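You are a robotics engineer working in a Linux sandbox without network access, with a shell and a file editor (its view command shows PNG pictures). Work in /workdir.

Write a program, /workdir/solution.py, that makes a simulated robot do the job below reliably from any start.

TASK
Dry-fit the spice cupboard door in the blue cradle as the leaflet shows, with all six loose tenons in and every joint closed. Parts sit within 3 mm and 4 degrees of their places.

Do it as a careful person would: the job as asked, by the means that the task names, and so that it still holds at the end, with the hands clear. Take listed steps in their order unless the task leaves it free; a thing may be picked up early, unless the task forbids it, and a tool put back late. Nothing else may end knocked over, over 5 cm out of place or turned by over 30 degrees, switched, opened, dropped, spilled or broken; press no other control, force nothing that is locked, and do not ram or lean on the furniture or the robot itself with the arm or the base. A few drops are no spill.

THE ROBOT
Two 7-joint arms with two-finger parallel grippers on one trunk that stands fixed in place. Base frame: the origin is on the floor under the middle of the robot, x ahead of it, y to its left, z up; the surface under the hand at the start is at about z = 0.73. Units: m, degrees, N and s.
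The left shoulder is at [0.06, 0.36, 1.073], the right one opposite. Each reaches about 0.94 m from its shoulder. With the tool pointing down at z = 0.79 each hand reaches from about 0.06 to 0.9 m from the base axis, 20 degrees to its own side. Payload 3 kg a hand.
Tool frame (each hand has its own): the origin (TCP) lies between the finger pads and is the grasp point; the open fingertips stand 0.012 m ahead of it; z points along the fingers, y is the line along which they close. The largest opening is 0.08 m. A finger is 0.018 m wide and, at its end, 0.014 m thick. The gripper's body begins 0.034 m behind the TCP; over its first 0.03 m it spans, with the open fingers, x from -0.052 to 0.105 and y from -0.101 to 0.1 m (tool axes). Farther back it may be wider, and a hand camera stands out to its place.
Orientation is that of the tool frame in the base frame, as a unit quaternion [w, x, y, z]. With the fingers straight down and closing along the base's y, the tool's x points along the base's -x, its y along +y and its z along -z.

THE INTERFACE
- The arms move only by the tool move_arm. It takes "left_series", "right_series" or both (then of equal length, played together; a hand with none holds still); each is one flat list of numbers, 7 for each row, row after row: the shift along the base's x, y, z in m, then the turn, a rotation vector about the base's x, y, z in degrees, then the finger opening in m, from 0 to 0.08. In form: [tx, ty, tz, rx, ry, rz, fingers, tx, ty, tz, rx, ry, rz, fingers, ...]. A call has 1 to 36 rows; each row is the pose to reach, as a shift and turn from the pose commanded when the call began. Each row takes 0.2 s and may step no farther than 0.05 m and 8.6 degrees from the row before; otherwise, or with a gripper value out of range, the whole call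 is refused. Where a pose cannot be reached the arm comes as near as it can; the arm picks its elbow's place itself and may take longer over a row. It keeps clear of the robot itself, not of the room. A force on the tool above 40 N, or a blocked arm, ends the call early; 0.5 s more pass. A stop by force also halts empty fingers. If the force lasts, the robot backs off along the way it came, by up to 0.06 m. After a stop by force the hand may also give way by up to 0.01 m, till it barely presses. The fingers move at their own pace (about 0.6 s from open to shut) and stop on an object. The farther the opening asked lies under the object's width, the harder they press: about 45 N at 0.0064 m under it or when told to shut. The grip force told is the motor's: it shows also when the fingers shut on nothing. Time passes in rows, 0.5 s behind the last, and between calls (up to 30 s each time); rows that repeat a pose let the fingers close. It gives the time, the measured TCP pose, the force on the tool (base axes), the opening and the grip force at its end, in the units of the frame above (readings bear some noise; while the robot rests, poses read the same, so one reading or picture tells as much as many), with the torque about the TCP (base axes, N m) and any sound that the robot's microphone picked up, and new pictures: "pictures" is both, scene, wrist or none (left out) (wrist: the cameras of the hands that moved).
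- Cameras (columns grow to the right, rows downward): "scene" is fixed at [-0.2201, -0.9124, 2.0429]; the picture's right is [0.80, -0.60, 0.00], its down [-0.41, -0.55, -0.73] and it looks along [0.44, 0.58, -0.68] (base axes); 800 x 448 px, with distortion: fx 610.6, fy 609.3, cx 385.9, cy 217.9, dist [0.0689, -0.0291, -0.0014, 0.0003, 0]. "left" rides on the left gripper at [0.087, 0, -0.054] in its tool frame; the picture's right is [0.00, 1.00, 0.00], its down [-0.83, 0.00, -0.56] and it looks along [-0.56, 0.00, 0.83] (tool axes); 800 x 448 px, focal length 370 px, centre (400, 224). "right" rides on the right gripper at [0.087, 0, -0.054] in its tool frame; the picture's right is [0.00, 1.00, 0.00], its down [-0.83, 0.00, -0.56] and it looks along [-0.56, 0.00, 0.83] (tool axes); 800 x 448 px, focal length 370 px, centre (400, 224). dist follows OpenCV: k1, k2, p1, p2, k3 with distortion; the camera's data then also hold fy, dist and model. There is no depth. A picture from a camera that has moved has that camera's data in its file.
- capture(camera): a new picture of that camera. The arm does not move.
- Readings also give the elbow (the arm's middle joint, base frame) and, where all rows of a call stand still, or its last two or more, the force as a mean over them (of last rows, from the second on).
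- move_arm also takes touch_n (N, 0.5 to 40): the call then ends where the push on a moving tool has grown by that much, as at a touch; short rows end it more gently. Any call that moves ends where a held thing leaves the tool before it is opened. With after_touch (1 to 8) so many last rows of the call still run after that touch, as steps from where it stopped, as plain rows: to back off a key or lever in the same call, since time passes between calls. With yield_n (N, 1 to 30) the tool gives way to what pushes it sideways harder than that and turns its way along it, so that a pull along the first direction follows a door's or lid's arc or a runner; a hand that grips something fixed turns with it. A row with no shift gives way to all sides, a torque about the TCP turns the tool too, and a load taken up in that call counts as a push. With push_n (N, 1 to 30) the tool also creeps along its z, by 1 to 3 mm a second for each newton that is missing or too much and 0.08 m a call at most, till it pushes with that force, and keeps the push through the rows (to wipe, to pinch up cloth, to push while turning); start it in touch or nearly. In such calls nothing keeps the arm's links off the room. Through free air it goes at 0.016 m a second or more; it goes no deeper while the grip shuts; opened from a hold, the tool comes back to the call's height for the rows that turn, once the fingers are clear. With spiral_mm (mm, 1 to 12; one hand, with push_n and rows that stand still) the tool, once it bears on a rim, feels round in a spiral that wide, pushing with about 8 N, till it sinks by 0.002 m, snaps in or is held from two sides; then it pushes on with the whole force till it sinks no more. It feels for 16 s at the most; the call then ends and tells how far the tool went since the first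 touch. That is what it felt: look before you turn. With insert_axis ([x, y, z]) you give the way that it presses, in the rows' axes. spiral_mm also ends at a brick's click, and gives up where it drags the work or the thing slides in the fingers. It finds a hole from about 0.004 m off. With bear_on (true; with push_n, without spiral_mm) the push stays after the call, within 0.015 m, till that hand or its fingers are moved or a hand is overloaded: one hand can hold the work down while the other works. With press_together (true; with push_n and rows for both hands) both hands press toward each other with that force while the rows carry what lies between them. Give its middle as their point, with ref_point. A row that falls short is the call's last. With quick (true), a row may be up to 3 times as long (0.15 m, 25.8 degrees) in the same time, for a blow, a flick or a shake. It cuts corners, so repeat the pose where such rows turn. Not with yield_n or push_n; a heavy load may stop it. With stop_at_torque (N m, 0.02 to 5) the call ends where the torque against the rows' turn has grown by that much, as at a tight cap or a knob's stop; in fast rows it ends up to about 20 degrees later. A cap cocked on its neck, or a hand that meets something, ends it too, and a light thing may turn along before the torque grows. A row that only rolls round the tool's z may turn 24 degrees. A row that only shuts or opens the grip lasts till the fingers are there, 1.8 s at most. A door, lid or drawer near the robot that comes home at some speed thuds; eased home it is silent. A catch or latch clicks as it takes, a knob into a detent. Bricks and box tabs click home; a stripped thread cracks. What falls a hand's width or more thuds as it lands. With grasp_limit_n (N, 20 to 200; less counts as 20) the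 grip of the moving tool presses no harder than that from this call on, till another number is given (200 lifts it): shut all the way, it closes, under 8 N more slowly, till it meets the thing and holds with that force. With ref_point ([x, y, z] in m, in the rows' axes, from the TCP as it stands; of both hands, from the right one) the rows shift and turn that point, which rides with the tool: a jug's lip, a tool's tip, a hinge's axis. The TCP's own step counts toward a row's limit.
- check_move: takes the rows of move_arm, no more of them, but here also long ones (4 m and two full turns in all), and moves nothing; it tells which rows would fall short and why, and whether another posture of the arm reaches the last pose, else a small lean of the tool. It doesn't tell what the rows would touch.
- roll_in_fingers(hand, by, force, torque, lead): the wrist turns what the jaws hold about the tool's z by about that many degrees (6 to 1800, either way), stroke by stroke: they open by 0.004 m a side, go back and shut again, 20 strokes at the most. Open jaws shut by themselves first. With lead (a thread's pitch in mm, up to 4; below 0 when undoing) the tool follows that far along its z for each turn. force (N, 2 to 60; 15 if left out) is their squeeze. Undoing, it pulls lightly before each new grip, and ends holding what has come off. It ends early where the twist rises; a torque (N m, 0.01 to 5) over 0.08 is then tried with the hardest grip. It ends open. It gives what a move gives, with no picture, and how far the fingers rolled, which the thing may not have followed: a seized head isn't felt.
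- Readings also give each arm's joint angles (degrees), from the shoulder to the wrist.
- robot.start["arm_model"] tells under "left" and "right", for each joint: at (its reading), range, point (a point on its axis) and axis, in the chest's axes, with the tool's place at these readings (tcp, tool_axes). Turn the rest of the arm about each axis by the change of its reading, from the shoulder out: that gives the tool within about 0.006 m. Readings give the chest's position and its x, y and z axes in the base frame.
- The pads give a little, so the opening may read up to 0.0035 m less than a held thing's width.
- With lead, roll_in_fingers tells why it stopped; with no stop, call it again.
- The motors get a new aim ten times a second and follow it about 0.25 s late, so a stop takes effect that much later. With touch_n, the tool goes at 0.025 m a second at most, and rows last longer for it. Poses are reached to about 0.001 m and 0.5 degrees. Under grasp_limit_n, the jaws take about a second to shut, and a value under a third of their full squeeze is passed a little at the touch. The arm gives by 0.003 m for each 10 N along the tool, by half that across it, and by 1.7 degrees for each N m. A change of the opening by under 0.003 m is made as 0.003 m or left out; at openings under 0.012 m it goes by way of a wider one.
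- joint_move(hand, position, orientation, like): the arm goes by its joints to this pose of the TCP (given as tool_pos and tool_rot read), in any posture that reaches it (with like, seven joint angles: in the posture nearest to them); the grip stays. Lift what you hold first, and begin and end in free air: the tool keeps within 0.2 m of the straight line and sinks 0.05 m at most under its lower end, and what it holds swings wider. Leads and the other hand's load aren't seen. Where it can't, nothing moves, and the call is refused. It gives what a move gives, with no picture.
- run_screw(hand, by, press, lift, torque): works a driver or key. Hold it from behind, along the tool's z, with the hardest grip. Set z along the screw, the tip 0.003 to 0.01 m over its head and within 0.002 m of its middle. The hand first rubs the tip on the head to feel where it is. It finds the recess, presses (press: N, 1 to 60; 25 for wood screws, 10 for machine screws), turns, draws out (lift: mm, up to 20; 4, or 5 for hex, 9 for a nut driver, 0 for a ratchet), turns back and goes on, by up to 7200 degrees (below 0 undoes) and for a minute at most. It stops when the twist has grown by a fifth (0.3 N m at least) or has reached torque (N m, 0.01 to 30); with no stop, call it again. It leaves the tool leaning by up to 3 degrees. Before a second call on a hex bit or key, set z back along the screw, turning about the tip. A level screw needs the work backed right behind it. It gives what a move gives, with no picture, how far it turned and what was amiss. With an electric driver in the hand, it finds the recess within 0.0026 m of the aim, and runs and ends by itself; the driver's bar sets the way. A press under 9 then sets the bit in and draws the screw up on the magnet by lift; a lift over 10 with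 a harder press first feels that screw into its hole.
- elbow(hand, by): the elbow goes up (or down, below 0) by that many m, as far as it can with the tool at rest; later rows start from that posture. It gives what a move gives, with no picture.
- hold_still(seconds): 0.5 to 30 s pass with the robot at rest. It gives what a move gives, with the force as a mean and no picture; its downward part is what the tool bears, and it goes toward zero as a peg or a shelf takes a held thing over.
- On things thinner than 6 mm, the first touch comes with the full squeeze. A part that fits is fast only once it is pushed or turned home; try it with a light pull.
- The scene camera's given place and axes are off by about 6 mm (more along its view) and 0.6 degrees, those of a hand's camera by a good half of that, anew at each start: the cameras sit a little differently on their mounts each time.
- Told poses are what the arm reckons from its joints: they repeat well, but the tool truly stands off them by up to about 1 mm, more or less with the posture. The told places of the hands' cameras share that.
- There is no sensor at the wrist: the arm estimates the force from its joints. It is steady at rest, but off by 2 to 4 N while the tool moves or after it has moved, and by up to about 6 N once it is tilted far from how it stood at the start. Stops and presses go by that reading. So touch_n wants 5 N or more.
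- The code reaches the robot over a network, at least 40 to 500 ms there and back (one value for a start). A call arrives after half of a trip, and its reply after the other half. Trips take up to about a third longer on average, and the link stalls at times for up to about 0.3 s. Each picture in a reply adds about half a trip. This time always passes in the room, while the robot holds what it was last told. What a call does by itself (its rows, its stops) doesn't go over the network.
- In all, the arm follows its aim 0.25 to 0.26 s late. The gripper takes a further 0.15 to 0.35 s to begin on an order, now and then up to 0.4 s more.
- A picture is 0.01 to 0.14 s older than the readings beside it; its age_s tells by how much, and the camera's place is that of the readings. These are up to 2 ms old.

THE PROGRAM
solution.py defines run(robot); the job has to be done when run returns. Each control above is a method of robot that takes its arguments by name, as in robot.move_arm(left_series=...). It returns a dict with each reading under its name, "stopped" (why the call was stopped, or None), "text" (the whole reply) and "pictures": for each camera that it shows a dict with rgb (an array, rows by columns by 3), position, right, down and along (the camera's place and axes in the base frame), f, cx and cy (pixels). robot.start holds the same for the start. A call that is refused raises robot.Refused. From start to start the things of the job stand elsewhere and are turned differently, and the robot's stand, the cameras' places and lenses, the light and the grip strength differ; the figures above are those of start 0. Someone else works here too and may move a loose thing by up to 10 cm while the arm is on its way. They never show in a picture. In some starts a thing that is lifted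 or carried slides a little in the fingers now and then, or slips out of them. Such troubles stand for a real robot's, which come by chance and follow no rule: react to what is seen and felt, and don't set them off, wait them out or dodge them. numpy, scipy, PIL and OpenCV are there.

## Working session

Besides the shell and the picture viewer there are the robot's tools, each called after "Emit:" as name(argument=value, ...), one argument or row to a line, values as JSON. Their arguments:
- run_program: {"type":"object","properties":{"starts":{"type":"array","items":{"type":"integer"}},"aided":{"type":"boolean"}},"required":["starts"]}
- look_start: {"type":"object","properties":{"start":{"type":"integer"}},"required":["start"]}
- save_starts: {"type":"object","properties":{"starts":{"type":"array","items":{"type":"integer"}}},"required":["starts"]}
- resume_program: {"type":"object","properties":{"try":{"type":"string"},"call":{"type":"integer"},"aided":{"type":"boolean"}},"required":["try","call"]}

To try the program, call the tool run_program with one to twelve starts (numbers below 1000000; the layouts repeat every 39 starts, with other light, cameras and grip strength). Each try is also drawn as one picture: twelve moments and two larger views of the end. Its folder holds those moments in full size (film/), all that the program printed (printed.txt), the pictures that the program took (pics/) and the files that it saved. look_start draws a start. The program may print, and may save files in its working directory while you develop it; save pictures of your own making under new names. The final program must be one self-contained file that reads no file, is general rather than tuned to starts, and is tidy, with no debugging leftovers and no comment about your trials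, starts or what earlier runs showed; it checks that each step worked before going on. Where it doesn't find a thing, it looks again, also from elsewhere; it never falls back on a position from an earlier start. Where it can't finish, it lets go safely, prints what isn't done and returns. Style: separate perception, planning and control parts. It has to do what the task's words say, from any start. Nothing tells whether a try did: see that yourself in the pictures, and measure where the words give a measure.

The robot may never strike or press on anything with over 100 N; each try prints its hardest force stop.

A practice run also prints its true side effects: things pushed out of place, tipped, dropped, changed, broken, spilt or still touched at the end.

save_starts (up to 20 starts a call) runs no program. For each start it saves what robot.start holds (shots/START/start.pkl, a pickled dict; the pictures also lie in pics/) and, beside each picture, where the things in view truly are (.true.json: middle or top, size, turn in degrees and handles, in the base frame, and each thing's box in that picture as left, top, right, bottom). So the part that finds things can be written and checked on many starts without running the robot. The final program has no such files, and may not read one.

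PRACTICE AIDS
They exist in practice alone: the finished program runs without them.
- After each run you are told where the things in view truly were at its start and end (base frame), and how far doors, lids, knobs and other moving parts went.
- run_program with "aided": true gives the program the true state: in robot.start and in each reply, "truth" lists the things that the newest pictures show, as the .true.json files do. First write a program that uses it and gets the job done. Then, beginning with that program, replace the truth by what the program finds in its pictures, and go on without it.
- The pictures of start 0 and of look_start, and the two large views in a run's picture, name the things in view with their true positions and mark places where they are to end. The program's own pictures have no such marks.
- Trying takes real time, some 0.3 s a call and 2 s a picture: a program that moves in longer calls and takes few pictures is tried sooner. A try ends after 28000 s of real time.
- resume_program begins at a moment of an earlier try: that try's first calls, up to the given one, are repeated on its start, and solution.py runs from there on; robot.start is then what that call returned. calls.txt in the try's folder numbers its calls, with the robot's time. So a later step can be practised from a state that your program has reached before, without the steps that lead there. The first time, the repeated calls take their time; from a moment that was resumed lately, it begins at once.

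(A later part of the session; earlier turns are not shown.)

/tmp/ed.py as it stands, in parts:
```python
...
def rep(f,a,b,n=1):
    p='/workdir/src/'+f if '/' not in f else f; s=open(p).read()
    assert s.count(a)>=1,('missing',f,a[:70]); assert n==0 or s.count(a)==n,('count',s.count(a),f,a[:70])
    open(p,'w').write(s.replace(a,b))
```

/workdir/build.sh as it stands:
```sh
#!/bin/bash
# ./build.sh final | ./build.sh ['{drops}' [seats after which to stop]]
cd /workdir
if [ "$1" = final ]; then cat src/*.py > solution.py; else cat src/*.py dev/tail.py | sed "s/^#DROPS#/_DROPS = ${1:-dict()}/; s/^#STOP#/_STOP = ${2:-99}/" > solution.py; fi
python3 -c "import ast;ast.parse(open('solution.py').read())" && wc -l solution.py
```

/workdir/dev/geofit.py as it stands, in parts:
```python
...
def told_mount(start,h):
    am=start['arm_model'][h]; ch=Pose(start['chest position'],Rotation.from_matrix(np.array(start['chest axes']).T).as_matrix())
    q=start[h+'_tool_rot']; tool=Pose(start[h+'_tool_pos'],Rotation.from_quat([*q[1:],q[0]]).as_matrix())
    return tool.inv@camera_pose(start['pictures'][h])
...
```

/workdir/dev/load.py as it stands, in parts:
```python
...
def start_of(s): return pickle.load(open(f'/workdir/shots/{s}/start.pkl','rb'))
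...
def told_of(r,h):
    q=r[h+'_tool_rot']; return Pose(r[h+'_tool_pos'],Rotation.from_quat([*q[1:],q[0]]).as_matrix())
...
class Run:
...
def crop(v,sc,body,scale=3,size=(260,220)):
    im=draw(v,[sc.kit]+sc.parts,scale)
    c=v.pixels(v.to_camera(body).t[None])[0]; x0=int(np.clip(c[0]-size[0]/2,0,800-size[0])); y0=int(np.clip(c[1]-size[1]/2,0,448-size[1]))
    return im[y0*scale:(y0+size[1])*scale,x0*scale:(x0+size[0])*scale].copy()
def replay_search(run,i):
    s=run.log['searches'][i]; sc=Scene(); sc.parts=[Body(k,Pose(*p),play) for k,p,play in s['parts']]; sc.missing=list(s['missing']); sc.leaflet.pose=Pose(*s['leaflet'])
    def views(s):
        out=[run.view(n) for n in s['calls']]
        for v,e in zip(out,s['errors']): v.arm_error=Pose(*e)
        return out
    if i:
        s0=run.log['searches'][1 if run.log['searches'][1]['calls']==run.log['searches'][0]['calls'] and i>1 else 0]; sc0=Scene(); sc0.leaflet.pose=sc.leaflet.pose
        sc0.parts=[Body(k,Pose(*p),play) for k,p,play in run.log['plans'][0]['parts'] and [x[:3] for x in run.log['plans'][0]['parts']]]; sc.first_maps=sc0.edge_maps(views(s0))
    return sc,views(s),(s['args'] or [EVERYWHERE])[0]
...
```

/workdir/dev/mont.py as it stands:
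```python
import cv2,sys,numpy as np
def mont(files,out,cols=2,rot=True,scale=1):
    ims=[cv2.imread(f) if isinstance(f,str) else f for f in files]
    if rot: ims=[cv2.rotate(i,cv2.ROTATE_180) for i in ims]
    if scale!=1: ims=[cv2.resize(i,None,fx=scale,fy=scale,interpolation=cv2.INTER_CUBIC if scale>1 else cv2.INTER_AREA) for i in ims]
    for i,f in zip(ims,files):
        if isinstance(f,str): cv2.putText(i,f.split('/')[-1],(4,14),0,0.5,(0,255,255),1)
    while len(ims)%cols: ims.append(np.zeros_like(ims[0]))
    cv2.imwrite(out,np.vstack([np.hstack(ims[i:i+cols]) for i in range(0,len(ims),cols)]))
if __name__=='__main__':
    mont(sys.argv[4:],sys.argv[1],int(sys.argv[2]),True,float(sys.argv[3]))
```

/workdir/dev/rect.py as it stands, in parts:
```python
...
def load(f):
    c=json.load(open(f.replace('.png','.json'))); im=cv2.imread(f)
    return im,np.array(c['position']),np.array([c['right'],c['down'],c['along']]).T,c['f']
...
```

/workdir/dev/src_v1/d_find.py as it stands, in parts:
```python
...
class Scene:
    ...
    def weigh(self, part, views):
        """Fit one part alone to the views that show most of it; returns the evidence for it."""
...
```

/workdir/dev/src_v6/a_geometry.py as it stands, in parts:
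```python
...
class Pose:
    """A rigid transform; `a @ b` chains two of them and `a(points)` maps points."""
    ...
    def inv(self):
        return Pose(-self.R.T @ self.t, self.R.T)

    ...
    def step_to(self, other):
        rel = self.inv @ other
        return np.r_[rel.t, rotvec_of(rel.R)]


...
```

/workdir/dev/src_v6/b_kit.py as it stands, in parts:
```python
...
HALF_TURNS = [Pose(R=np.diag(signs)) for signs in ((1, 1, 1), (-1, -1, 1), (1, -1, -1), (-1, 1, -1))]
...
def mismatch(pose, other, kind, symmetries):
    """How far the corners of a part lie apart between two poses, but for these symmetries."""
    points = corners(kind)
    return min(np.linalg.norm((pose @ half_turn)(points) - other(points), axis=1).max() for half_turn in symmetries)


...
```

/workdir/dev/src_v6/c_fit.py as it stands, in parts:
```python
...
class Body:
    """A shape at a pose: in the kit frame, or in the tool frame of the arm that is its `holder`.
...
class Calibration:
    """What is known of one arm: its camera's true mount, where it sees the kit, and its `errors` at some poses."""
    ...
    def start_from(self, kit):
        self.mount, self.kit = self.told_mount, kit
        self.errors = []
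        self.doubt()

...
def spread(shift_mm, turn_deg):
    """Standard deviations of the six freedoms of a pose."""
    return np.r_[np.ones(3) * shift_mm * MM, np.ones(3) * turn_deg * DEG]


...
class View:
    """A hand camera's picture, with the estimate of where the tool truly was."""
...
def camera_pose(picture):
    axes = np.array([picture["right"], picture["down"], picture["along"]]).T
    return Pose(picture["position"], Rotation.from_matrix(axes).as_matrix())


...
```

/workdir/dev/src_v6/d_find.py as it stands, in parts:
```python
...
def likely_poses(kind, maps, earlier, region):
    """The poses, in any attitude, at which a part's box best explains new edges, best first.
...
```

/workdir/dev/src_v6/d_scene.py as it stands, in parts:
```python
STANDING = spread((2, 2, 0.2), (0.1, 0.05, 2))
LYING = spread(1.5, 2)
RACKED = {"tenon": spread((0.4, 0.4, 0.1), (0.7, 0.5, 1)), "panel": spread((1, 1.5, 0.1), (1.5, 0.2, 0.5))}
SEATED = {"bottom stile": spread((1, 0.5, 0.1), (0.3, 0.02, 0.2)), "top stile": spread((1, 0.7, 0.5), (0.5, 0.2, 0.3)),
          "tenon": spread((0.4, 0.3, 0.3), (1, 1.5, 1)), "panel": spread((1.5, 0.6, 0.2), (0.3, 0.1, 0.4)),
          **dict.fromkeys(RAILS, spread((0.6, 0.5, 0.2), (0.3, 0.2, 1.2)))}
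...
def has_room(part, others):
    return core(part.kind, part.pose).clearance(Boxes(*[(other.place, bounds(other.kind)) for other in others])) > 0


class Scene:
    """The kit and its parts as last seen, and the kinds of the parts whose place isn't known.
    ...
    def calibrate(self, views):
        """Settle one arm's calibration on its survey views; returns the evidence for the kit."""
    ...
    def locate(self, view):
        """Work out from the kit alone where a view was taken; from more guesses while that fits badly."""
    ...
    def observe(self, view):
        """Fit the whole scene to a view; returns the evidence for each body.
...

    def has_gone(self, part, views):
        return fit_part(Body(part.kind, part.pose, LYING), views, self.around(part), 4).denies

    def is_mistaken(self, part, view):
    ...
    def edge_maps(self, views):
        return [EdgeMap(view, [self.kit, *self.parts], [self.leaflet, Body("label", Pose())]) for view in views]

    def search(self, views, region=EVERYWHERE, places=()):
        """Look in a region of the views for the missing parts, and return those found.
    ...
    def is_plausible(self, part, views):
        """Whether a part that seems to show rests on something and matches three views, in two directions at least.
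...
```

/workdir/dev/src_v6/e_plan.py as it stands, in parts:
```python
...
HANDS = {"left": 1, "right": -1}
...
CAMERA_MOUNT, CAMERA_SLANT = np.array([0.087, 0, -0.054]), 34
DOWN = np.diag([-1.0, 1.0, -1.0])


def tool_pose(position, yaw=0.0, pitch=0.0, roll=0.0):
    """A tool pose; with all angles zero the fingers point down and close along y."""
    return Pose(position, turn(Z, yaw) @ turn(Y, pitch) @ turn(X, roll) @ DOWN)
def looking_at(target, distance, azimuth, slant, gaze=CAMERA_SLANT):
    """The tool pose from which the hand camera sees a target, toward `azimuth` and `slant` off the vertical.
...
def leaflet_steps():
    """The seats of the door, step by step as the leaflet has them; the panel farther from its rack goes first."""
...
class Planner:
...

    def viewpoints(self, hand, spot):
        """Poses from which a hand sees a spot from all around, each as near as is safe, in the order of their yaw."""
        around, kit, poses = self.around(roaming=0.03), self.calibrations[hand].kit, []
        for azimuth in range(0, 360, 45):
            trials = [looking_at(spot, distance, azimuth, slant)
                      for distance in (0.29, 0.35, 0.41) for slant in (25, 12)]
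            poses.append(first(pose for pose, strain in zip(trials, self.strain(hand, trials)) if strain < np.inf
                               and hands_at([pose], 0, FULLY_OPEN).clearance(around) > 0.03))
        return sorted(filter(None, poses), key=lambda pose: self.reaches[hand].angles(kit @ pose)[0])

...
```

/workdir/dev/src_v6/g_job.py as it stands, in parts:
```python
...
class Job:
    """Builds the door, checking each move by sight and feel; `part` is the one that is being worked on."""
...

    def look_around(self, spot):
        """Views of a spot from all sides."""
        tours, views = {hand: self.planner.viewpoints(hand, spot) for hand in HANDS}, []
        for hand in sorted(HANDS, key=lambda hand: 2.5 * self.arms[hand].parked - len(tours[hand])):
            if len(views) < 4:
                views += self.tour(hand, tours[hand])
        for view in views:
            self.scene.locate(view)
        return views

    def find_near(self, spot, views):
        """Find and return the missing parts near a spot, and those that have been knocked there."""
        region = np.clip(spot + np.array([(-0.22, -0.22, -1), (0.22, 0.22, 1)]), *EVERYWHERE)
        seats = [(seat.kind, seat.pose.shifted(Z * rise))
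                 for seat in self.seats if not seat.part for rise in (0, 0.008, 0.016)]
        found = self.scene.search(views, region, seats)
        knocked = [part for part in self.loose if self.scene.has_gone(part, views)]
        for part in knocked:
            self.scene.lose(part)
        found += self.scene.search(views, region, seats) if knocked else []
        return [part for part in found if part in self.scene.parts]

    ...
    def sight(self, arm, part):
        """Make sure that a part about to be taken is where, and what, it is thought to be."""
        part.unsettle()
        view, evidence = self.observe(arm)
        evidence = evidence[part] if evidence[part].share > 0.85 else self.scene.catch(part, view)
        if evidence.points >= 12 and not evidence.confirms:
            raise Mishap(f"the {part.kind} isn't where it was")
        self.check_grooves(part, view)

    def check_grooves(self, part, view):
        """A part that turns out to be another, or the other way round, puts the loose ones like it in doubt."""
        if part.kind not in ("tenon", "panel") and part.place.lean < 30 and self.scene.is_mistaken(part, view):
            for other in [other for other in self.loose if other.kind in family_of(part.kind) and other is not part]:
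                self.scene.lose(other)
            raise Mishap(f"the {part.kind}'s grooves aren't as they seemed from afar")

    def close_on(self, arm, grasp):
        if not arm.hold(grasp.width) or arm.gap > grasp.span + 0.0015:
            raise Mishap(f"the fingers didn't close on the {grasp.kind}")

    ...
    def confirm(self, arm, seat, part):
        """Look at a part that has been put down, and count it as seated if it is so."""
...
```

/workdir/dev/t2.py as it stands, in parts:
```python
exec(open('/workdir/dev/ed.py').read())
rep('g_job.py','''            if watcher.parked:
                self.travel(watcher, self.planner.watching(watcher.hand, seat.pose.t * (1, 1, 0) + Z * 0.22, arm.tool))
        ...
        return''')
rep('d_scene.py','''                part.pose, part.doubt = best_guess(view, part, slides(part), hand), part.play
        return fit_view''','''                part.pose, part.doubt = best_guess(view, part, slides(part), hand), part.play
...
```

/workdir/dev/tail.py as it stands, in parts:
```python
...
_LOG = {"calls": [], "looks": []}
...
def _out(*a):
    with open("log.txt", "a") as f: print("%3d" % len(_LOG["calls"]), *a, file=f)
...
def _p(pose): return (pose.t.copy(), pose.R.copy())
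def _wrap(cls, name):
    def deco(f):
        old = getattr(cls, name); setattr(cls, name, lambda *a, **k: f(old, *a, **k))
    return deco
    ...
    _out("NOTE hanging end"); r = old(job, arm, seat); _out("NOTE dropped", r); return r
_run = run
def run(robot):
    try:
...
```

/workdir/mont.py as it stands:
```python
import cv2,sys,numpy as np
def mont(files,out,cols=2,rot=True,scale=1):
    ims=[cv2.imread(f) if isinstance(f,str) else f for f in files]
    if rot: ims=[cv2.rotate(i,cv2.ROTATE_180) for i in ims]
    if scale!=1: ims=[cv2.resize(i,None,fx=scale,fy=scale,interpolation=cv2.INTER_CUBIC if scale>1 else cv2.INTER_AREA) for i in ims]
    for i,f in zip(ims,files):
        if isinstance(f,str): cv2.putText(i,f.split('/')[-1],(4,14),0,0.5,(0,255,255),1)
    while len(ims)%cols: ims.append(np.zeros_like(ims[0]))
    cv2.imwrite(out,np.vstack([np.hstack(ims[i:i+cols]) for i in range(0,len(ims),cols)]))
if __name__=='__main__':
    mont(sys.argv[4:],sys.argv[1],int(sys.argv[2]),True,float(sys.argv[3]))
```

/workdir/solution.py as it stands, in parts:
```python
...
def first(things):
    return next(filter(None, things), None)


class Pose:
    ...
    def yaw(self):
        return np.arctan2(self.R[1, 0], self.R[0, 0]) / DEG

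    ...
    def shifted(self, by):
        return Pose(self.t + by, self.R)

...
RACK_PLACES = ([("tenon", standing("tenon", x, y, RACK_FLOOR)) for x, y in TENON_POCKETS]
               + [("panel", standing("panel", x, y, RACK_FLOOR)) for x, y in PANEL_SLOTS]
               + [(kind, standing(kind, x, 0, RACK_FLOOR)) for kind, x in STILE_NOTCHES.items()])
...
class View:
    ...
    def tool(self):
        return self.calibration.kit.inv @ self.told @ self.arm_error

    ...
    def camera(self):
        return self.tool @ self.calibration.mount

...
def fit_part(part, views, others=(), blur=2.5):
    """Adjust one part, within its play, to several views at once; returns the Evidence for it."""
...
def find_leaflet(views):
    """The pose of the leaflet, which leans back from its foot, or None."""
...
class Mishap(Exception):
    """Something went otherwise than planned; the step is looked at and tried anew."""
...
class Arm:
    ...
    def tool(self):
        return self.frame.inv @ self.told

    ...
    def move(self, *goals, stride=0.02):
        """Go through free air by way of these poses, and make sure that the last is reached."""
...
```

```bash
cd /workdir; export OMP_NUM_THREADS=1 OPENBLAS_NUM_THREADS=1; cat > dev/bare.py <<'EOF'
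# views of a run that kept no log: calibrated anew from its survey pictures
exec(open('/workdir/dev/load.py').read())
class Bare:
    def __init__(s,name,origin):
        s.dir=glob.glob(f'/workdir/runs/{name}*')[0]; st=start_of(0); s.scene=Scene()
        s.cal={h:Calibration(told_of(st,h).inv@camera_pose(st['pictures'][h])) for h in HANDS}
        s.files={int(f.split('/')[-1].split('_')[0]):f for f in glob.glob(s.dir+'/pics/*.png') if '/000_' not in f}
        order=sorted(s.files)
        for h in HANDS:
            s.cal[h].start_from(Pose(origin))
            own=[n for n in order[1:14] if h in s.files[n] and json.load(open(s.files[n][:-3]+'json'))['position'][2]>1.07]
            e=s.scene.calibrate([s.view(n) for n in own]); print(h,own,e.points,round(e.share,2))
    def view(s,n,gap=0.08):
        f=s.files[n]; h='left' if 'left' in f.split('/')[-1] else 'right'
        p=dict(json.load(open(f[:-3]+'json')),rgb=cv2.imread(f)[...,::-1])
        return View(p,h,camera_pose(p)@s.cal[h].told_mount.inv,gap,s.cal[h])
EOF
cat > /tmp/t1.py <<'EOF'
exec(open('/workdir/dev/bare.py').read())
b=Bare('031_start286',(0.535,0.06,0.739)); sc=b.scene; steps=leaflet_steps()
sc.parts=[p for p in sc.parts if p.kind in('top stile','panel')]
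for seat in steps[0]+steps[1]:
    seat.part=Body(seat.kind,seat.pose,SEATED[seat.kind]); sc.parts.append(seat.part)
t=steps[1][2].part
v=b.view(206,0.04); ev=sc.observe(v); print(ev[t].points,ev[t].share,steps[1][2].pose.step_to(t.pose)/spread(1,1), ev[sc.kit].share)
cv2.imwrite('/workdir/v/286b.png',crop(v,sc,t,3,(200,200)))
EOF
python3 /tmp/t1.py
```

```text
left [8, 10, 13, 16, 19, 21] 5685 0.86
right [26, 29, 32, 35, 37] 4791 0.88
9 0.4444444444444444 [ 0.   -0.08  0.    0.27  0.   -0.07] 0.7609921082299888
```

```bash
cd /workdir; export OMP_NUM_THREADS=1 OPENBLAS_NUM_THREADS=1; python3 - <<'EOF'
exec(open('/workdir/dev/ed.py').read())
import inspect; print(open('/workdir/dev/ed.py').read())
EOF
```

```text
import sys
def rep(f,a,b,n=1):
    p='/workdir/src/'+f if '/' not in f else f; s=open(p).read()
    assert s.count(a)>=1,('missing',f,a[:70]); assert n==0 or s.count(a)==n,('count',s.count(a),f,a[:70])
    open(p,'w').write(s.replace(a,b))
```

```bash
cd /workdir; export OMP_NUM_THREADS=1 OPENBLAS_NUM_THREADS=1; python3 - <<'EOF'
exec(open('/workdir/dev/ed.py').read())
rep('e_plan.py','''DOWN = np.diag([-1.0, 1.0, -1.0])
''','''DOWN = np.diag([-1.0, 1.0, -1.0])
FROM_ABOVE = [(distance, slant, CAMERA_SLANT) for distance in (0.29, 0.35, 0.41) for slant in (25, 12)]
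CLOSE_UP = [(distance, 48, 48) for distance in (0.15, 0.19, 0.24, 0.3)]
"""The camera's distance, slant and gaze for looking at a spot, the best first."""
''')
rep('e_plan.py','''    def viewpoints(self, hand, spot):
        """Poses from which a hand sees a spot from all around, each as near as is safe, in the order of their yaw."""
        around, kit, poses = self.around(roaming=0.03), self.calibrations[hand].kit, []
        for azimuth in range(0, 360, 45):
            trials = [looking_at(spot, distance, azimuth, slant)
                      for distance in (0.29, 0.35, 0.41) for slant in (25, 12)]
''','''    def viewpoints(self, hand, spot, azimuths, stations):
        """Poses from which a hand sees a spot toward these azimuths, as near as is safe, in the order of their yaw."""
        around, kit, poses = self.around(roaming=0.03), self.calibrations[hand].kit, []
        for azimuth in azimuths:
            trials = [looking_at(spot, distance, azimuth, slant, gaze) for distance, slant, gaze in stations]
''')
rep('g_job.py','''    def look_around(self, spot):
        """Views of a spot from all sides."""
        tours, views = {hand: self.planner.viewpoints(hand, spot) for hand in HANDS}, []
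        for hand in sorted(HANDS, key=lambda hand: 2.5 * self.arms[hand].parked - len(tours[hand])):
            if len(views) < 4:
''','''    def look_around(self, spot, azimuths=range(0, 360, 45), stations=FROM_ABOVE):
        """Views of a spot from several sides; the other hand looks too if the first gets less than half of them."""
        tours, views = {hand: self.planner.viewpoints(hand, spot, azimuths, stations) for hand in HANDS}, []
        for hand in sorted(HANDS, key=lambda hand: 2.5 * self.arms[hand].parked - len(tours[hand])):
            if len(views) < len(azimuths) / 2:
''')
rep('d_scene.py','''    def has_gone(self, part, views):
        return fit_part(Body(part.kind, part.pose, LYING), views, self.around(part), 4).denies
''','''    def recheck(self, part, views):
        """The evidence for a part about where it is thought to be, which is left as it is."""
        return fit_part(Body(part.kind, part.pose, LYING), views, self.around(part), 4)
''')
rep('g_job.py','self.scene.has_gone(part, views)','self.scene.recheck(part, views).denies')
rep('g_job.py','''        self.check_grooves(part, view)
        if seat in self.seats:
            seat.part = part
''','''        self.check_grooves(part, view)
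        if seat in self.seats:
            if part.kind == "tenon":
                self.check_square(seat, part)
            seat.part = part

    def check_square(self, seat, tenon):
        """A tenon that has jammed askew may feel home, as the fingers slip off it; its broad face tells."""
        evidence = self.scene.recheck(tenon, self.look_around(tenon.pose(Z * 0.01), (-25, 25), CLOSE_UP))
        if evidence.points >= 12 and not evidence.confirms:
            raise Mishap(f"the {seat.name} doesn't stand square")
''')
s=open('/workdir/dev/tail.py').read()
s=s.replace('''_run = run
''','''@_wrap(Job, "check_square")
def _(old, job, seat, tenon):
    recheck = Scene.recheck
    def spy(scene, part, views):
        e = recheck(scene, part, views)
        _LOG.setdefault("squares", []).append({"calls": [v.call for v in views], "errors": [_p(v.arm_error) for v in views], "parts": [(p.kind, _p(p.pose), p.play) for p in scene.parts], "index": scene.parts.index(part), "seat": seat.name})
        _out("SQUARE", seat.name, len(views), "views %d/%.2f" % (e.points, e.share), [v.hand[0] + "%d" % (np.linalg.norm(v.camera.t - part.pose.t) * 1000) for v in views]); return e
    Scene.recheck = spy
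    try: old(job, seat, tenon)
    finally: Scene.recheck = recheck
_run = run
''')
open('/workdir/dev/tail.py','w').write(s)
EOF
./build.sh
cat > dev/res286.py <<'EOF'
# appends to solution.py the state of try 031_start286 just after the lower right tenon was let go or pressed
import base64,zlib,io,contextlib
exec(open('/workdir/dev/bare.py').read())
o=np.array([0.535,0.06,0.739]); b=Bare('031_start286',o)
steps=leaflet_steps(); parts=[(s.kind,(s.pose.t,s.pose.R),SEATED[s.kind],False) for s in steps[0]+steps[1][:2]]
keep=lambda k,p: k in('top stile','panel') or k=='tenon' and any(np.allclose(p.t[:2]*1000,q) for q in((-180,-339),(-125,-292),(-125,-339)))
parts+=[(k,(p.t,p.R),RACKED.get(k,STANDING),True) for k,p in RACK_PLACES if keep(k,p)]
sc=b.scene; sc.parts=[Body(k,p,RACKED.get(k,STANDING)) for k,p in RACK_PLACES if k!='bottom stile']
V=[b.view(n) for n in (8,10,13,16,19,21,26,29,32,35,37)]
for v in V: sc.locate(v)
sc.leaflet.pose=find_leaflet(V) or sc.leaflet.pose
for p in sc.search(V): print(p.kind,p.pose.t*1000,p.pose.yaw); parts.append((p.kind,(p.pose.t,p.pose.R),STANDING,True))
st=start_of(286)
state={'plan':{'parts':parts,'kits':{h:(c.kit.t,c.kit.R) for h,c in b.cal.items()},'leaflet':(sc.leaflet.pose.t,sc.leaflet.pose.R)},'mounts':{h:(c.mount.t,c.mount.R) for h,c in b.cal.items()},
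       'start':{k:v for k,v in st.items() if k not in('truth','text')},'origin':o}
for p in state['start']['pictures'].values(): p.pop('rgb',None)
src=open('/workdir/dev/mkresume.py').read(); body=src.split("write('''")[1].split("'''%")[0]
open('/workdir/dev/res286_tail.txt','w').write(body%base64.b64encode(zlib.compress(pickle.dumps(state)))+'''
_assemble=Job.assemble
def _first(job):
    seat=job.steps[1][2]; part=job.part=Body("tenon",seat.pose,SEATED["tenon"]); job.scene.parts.append(part); job.arms["left"].parked=True
    arm=job.arms["right"]; arm.opening=0.04; arm.move(arm.tool.shifted(Z*0.04)); job.confirm(arm,seat,part)
_ONCE=[_first]
@_wrap(Job,"advance")
def _(old,job):
    return _ONCE.pop()(job) if _ONCE else old(job)
''')
EOF
ls shots | tr '\n' ' ' | cut -c1-200
```

```text
2778 solution.py
0 1 10 11 12 13 14 15 16 17 18 19 2 20 21 22 23 24 25 26 27 28 29 3 30 31 32 33 34 35 36 37 38 4 5 6 7 8 9 
```

Emit:
save_starts(
  starts=[286],
)

```text
shots/286: start.pkl, pics/000_scene.true.json, pics/000_right.true.json, pics/000_left.true.json
```

```bash
cd /workdir; export OMP_NUM_THREADS=1 OPENBLAS_NUM_THREADS=1; python3 dev/res286.py; ./build.sh '{}' 7; cat dev/res286_tail.txt >> solution.py; python3 -c "import ast;ast.parse(open('solution.py').read())"
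```

```text
left [8, 10, 13, 16, 19, 21] 5685 0.86
right [26, 29, 32, 35, 37] 4791 0.88
end rail [-191.13  -55.02   62.83] 73.96093633370806
end rail [-223.33  309.26   62.85] -94.88739375456217
twin rail [-90.28 364.26  62.73] 19.19915756318263
2778 solution.py
```

Emit:
resume_program(
  try="031_start286",
  call=172,
  aided=true,
)

```text
start 286: the program ran to its end; ended at 667 s after 159 calls; force stops 0; side effects: none; picture: runs/034_start286/film.png
truly, at the start (base frame, m): grooved stile middle [0.27, -0.116, 0.752], turned 89.0 degrees; grooved stile middle [0.415, 0.06, 0.765], turned -90.0 degrees; end rail middle [0.312, 0.369, 0.801], turned -95.0 degrees; twin groove rail middle [0.445, 0.424, 0.801], turned -161.0 degrees; end rail middle [0.344, 0.005, 0.801], turned 74.0 degrees; painted door panel middle [0.522, -0.23, 0.812], turned -90.0 degrees; painted door panel middle [0.582, -0.23, 0.812], turned -90.0 degrees; loose tenon middle [0.355, -0.185, 0.763], turned -90.0 degrees; loose tenon middle [0.355, -0.232, 0.763], turned -90.0 degrees; loose tenon middle [0.355, -0.279, 0.763], turned -90.0 degrees; loose tenon middle [0.41, -0.185, 0.763], turned -90.0 degrees; loose tenon middle [0.41, -0.232, 0.763], turned -90.0 degrees; loose tenon middle [0.41, -0.279, 0.763], turned -90.0 degrees; electric cross screwdriver middle [0.729, -0.167, 0.889], turned -90.0 degrees; cross screwdriver middle [0.73, -0.251, 0.831], turned -90.0 degrees; way bar (green end pushed in: it drives in; red: o middle [0.724, -0.167, 0.838], slid to 0.005 (shut -0.005, open 0.005)
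truly, at the end (base frame, m): grooved stile middle [0.535, 0.061, 0.773], turned 90.0 degrees; grooved stile middle [0.415, 0.06, 0.765], turned -90.0 degrees; end rail middle [0.535, 0.202, 0.858], turned -90.0 degrees; twin groove rail middle [0.535, 0.061, 0.858], turned 90.0 degrees; end rail middle [0.535, -0.08, 0.858], turned 90.0 degrees; painted door panel middle [0.522, -0.23, 0.812], turned -90.0 degrees; painted door panel middle [0.582, -0.23, 0.812], turned -90.0 degrees; loose tenon middle [0.355, -0.279, 0.763], turned -90.0 degrees; loose tenon middle [0.41, -0.232, 0.763], turned -90.0 degrees; loose tenon middle [0.41, -0.279, 0.763], turned -90.0 degrees
truly, parts that move: way bar (green end pushed in: it drives in; red: o slides from -5 (shut) to 5 (open) mm: 5 at the start, 5 to 5 on the way, 5 at the end; electric cross screwdriver shaft turns from 0 (shut) to 360 (open) degrees: 0 at the start, 0 to 0 on the way, 0 at the end
Trying anew: the lower right tenon doesn't stand square.
Not done: enough for this test; the left panel isn't fitted; the right panel isn't fitted; the upper left tenon isn't fitted; the upper middle tenon isn't fitted; the upper right tenon isn't fitted; the top stile isn't fitted.
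```

```bash
cd /workdir; sed -n '1,/=== twin\|=== end/p' runs/034_start286/log.txt | cut -c1-190 | head -60; grep -c . runs/034_start286/log.txt
```

```text
  2    truth new: grooved stile [-120.    0.   26.] -90.0 180
  2    truth new: end rail [-191.  -55.   62.] 74.0 0
  2    truth new: painted door panel [  47. -290.   73.] -90.0 3
  2    truth new: loose tenon [-180. -339.   24.] -90.0 0
  2    truth new: loose tenon [-125. -292.   24.] -90.0 0
  2    truth new: loose tenon [-125. -339.   24.] -90.0 0
  2 look r tcp[  -0.5 -148.5  147.7] arm[ 1.2 -0.3 -0.1] kit 831/0.77
        tenon 6/0.33 at[   0.2 -141.    56. ] moved[-0.  -0.2  0.   0.4 -0.1  0.1] err[ -0.8   4.  -10. ] yaw+0 tilt113
  6 SQUARE lower right tenon 2 views 52/0.19 ['r163', 'r252']
  6 MISHAP the lower right tenon doesn't stand square
  6 NOTE recover tenon  [('r', array([ -73., -175.,  196.]), 79.9)] clock 384.1
  7    grip 80 gap 79.9 force 0.1
 22 search 7 views 9s [] missing ['tenon']
 37 search 7 views 7s [('tenon', [0.0, -145.0, 66.0], -92, 68, ' err[-0.7  0.2  0.2] yaw-2 tilt113')] missing []
 37 === tenon at [   0.3 -144.8   66.2] -> the other hand [-150.   -62.9  170. ] by right tool [91.  21.8  1. ] grasp [-6.7  0.  10. ] open 30/8/8 cost 1.7  clock 454.3 real 99
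 40 look r tcp[   1.3 -152.6  121.3] arm[ 1.  -0.2  0.1] kit 875/0.75
        tenon 18/1.00 at[   0.4 -144.6   66.3] moved[-0.2  0.1 -0.2  0.1  0.1  0.4] err[-0.6  0.4  0.3] yaw-1 tilt113
 42    grip 0 gap 7.2 force 39.1
 43 NOTE hand over tenon to lower right tenon at [-150.   -62.9  170. ] axes [ 0.   0.7 -0.7] [ 0.  -0.7 -0.7]
 49    catch tenon 52/0.94 moved [-0.6 -0.5 -0.2  0.2 -0.8  0.1]  err[-1.3  0.2  0.8] yaw-0 tilt45
 51    catch tenon 67/0.90 moved [-0.9  0.1 -0.4 -0.1 -1.   0.1]  err[-1.2 -0.2  1.7] yaw-0 tilt45
 53    grip 0 gap 7.2 force 39.4
 54    grip 20 gap 20.2 force 0.1
 60 look l tcp[   1.1 -138.5  118.2] arm[ 1.   0.9 -0.2] kit 1019/0.75
        HELD tenon 88/0.99 at[   1.1 -139.6  102.3] moved[ 0.6  0.   0.1 -0.   0.1  0. ] err[0.1 0.4 1.3] yaw-0 tilt1
 62 look l tcp[   0.2 -139.    97.8] arm[ 0.8  0.9 -0.2] kit 980/0.78
        HELD tenon 77/0.95 at[   0.2 -139.9   81.7] moved[ 0.5  0.1  0.2 -0.   0.   0. ] err[0.2 0.1 0.7] yaw-0 tilt1
 63    push 14.5 -> 14.6 off [-0.1 -0.1] F[0.0, 0.7, 0.8] at [   0.4 -139. ]
 64    push 2.0 -> 6.5 off [ 0.3 -0.1] F[-1.9, 1.0, 11.2] at [   0.4 -139. ]
 65    push 5.5 -> 6.5 off [-0.1 -0. ] F[0.2, -0.9, 3.8] at [   0.4 -139. ]
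 66    grip 20 gap 20.2 force 0.0
 68    grip 0 gap 0.0 force 28.6
 69    push -3.0 -> 4.9 off [ 0.5 -1. ] F[-2.2, 3.0, 16.0] at [   0.4 -138.8]
 70    push -7.6 -> 1.4 off [-1.1 -1. ] F[-0.1, -1.0, 17.3] at [   0.  -138.2]
 71    push -11.8 -> -0.7 off [-1.2 -0.6] F[-1.0, -0.7, 22.3] at [   0.9 -138. ]
 72    push -14.5 -> -0.9 off [-1.  -0.8] F[-2.5, -0.4, 27.5] at [   1.3 -138.1]
 73    push -15.6 -> -1.0 off [-0.9 -0.9] F[-2.2, -0.4, 29.4] at [   1.3 -138. ]
 74    push -1.5 -> -0.5 off [-0.5 -0.2] F[0.4, -0.3, 3.8] at [   0.4 -138.8]
 75 PRESSED lower right tenon proud -1.0
 77 look l tcp[   0.1 -139.1  126.9] arm[ 0.6  0.9 -0.1] kit 1069/0.71
        tenon 18/0.94 at[   0.5 -140.    56. ] moved[-0.  -0.1  0.   0.4 -0.1  0.1] err[-0.5  0.   0. ] yaw+0 tilt1
 81 SQUARE lower right tenon 2 views 56/0.98 ['l143', 'l233']
 81 === twin rail at [-90.3 364.3  62.7] -> middle rail [  0.    0.  119.5] by left tool [19.2 -0.1  0. ] grasp [ 0.   0.  48.5] open 42/20/20 cost 0.0  clock 545.9 real 181
117
```

```bash
cd /workdir; export OMP_NUM_THREADS=1 OPENBLAS_NUM_THREADS=1; python3 - <<'EOF'
exec(open('/workdir/dev/ed.py').read())
rep('g_job.py','"""A tenon that has jammed askew may feel home, as the fingers slip off it; its broad face tells."""','"""A tenon that has tipped over in its mortise may feel as if it were home; only its broad face tells."""')
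EOF
sed -n 160,263p src/d_find.py
cat > /tmp/t2.py <<'EOF'
exec(open('/workdir/dev/load.py').read())
r=Run('034_start286'); print([ (s['calls'],s['missing']) for s in r.log['searches']])
sc,V,region=replay_search(r,0)
sc2=r.log['plans'][0]['parts']; true=[Pose(*p) for k,p,play,l in sc2 if k=='tenon' and abs(p[0][0])<0.01 and l][0]
G=likely_poses('tenon',sc.edge_maps(V),[],region)
print([ (g.t*1000).round().tolist()+[round(mismatch(g,true,'tenon',HALF_TURNS)*1000)] for g in G[:10]], len(G))
b=Body('tenon',true,LYING); e=sc.weigh(b,V); print(e.points,e.share,sc.is_plausible(b,V),has_room(b,sc.parts))
EOF
python3 /tmp/t2.py
```

```text
        direction = np.rint(np.arctan2(planes[..., 1], planes[..., 0]) * self.DIRECTIONS / np.pi).astype(int)
        reach = 4 * (1 + blur * self.view.focal / np.maximum(points[..., 2], 0.03))
        match = np.maximum(1 - self.directed[(direction % self.DIRECTIONS, *cells)] / reach, 0)
        return (shown * (match - 0.2)) @ frame.weights


class Wireframe:
    """A few points on the edges of a part's outer box, each with its edge's direction and its two faces."""

    def __init__(self, kind):
        half, rows = SIZES[kind] / 2 - 0.3 * SHAPES[kind].radii.max(), []
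        for axis, *signs in itertools.product(range(3), (-1, 1), (-1, 1)):
            along, *across = np.roll(np.eye(3), -axis, axis=0)
            faces = np.array(signs)[:, None] * across
            count = int(np.sqrt(half[axis] / (3 * MM)) + 0.5)
            rows += [((faces.sum(0) + along * s) * half, along, np.c_[faces, -faces].max(0) > 0, np.sqrt(half[axis]))
                     for s in (2 * np.arange(count) + 1) / count - 1]
        self.points, self.along, faces, weights = (np.array(column, np.float32) for column in zip(*rows))
        self.halves, self.faces, self.weights = np.r_[half, half], faces.T > 0, weights / weights.sum()


def edges_in_space(maps, earlier, region):
    """Points in a region (two corners) at which new edges of several views meet, and their directions.

    What the `earlier` maps show as well isn't new.
    """
    heights, found = np.arange(*region[:, 2], 2 * MM), []
    for own in maps:
        rays = own.rays(own.pixels[::3]) @ own.camera.R.T
        lengths = (heights - own.camera.t[2]) / np.minimum(rays[:, 2:], -0.05)
        points = own.camera.t + rays[:, None] * lengths[..., None]
        points = points[((region[0] <= points) & (points <= region[1])).all(-1)]
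        points = points[sum(edges.support(points)[0] for edges in maps) > 1.8]
        weights, shown = np.stack([edges.support(points) for edges in maps], axis=1)
        planes = np.array([edges.planes(points) for edges in maps])
        spreads, axes = np.linalg.eigh(np.einsum("vn,vni,vnj->nij", weights, planes, planes))
        merit = (weights.sum(0) - 25 * spreads[:, 0]) / (shown.sum(0) + 2) * (spreads[:, 1] > 0.05)
        old, shown = sum((edges.support(points) for edges in earlier), np.zeros((2, len(points))))
        found.append(np.c_[merit - old / (shown + 0.5), points, axes[..., 0]])
    found = np.concatenate(found)
    found = found[np.argsort(-found[:, 0])]
    _, first = np.unique(np.rint(found[:, 1:4] / (4 * MM)), axis=0, return_index=True)
    found = found[np.sort(first)][:600]
    return np.split(found[found[:, 0] > 0.15, 1:], 2, axis=1)


def likely_poses(kind, maps, earlier, region):
    """The poses, in any attitude, at which a part's box best explains new edges, best first.

    Boxes are hung on edges found in space at random, and the best of them climb by small random steps.
    """
    points, directions = edges_in_space(maps, earlier, region)
    if len(points) == 0:
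        return []
    frame, dice = Wireframe(kind), np.random.default_rng(len(points))

    def score(places, axes, blur):
        lowest = places[:, 2] - np.abs(axes[:, 2]) @ frame.halves[:3]
        sunk = np.maximum(np.where(inset(places) > 0.03, 0, -BOARD_THICKNESS * MM) - lowest, 0)
        scores = [sum(edges.score(frame, places[i:i + 2000], axes[i:i + 2000], blur) for edges in maps)
                  for i in range(0, len(places), 2000)]
        return np.concatenate(scores) - 0.1 * (sunk / blur) ** 2

    anchor, mark = dice.integers(len(points), size=30000), dice.integers(len(frame.points), size=30000)
    first = directions[anchor]
    second = unit(np.cross(first, dice.normal(size=first.shape)))
    own = np.stack([np.roll(frame.along[mark], k, axis=1) for k in range(3)], axis=1)
    axes = np.stack([first, second, np.cross(first, second)], axis=2) @ own
    places = points[anchor] - np.einsum("nij,nj->ni", axes, frame.points[mark])

    levers = np.linalg.norm(frame.halves[:3] * (1 - np.eye(3)), axis=1)
    for count, blur in ((200, 5 * MM), (70, 3.5 * MM), (24, 2 * MM)):
        best = np.argsort(-score(places, axes, blur))[:count]
        places, axes = places[best], axes[best]
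        for _ in range(6):
            steps = dice.standard_t(2, (count, 24, 6)) * dice.integers(2, size=(count, 24, 6)) * blur / 2
            steps[:, 0] = 0
            turns = rotation((steps[..., 3:] / levers).reshape(-1, 3))
            pivots = frame.points[dice.integers(len(frame.points), size=len(turns))]
            shifts = steps[..., :3].reshape(-1, 3) + pivots - np.einsum("nij,nj->ni", turns, pivots)
            places, axes = np.repeat(places, 24, axis=0), np.repeat(axes, 24, axis=0)
            places, axes = places + np.einsum("nij,nj->ni", axes, shifts), axes @ turns
            scores = score(places, axes, blur).reshape(count, 24)
            best = scores.argmax(1) + 24 * np.arange(count)
            places, axes = places[best], axes[best]
    poses = []
    for i in np.argsort(-scores.max(1)):
        pose = Pose(places[i], axes[i])
        if all(mismatch(pose, other, kind, HALF_TURNS) > 6 * MM for other in poses):
            poses.append(pose)
    return poses


def standing_places(kind, views, region, count):
    """The likeliest poses of a part that stands on the board, on the table or in its rack."""
    length = SIZES[kind][0]
    window = Window(*region.T[:2], 1 * MM if length < 0.1 else 2 * MM)
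    yaws = np.arange(0, 180, 4 * window.cell / length / DEG)
    peaks = []
    for floor in (0, -BOARD_THICKNESS) + (RACK_FLOOR,) * (kind not in RAILS):
        for score, pose in scan(views, SHAPES[kind], standing(kind, 0, 0, floor, 0), window, yaws, count):
            if inset(pose.t) < 0 if floor < 0 else inset(pose.t) > -0.01:
                peaks.append((score, pose))
    return [pose for _, pose in sorted(peaks, key=lambda peak: -peak[0])[:count]]
[([10, 12, 14, 16, 18, 20, 22], ['tenon']), ([25, 27, 29, 31, 33, 35, 37], ['tenon'])]
[[-17.0, -257.0, 131.0, 139], [44.0, -258.0, 132.0, 143]] 2
188 0.9680851063829787 True True
```

```bash
cd /workdir; ./build.sh; awk 'length>120' src/*.py | wc -l
```

```text
2778 solution.py
0
```

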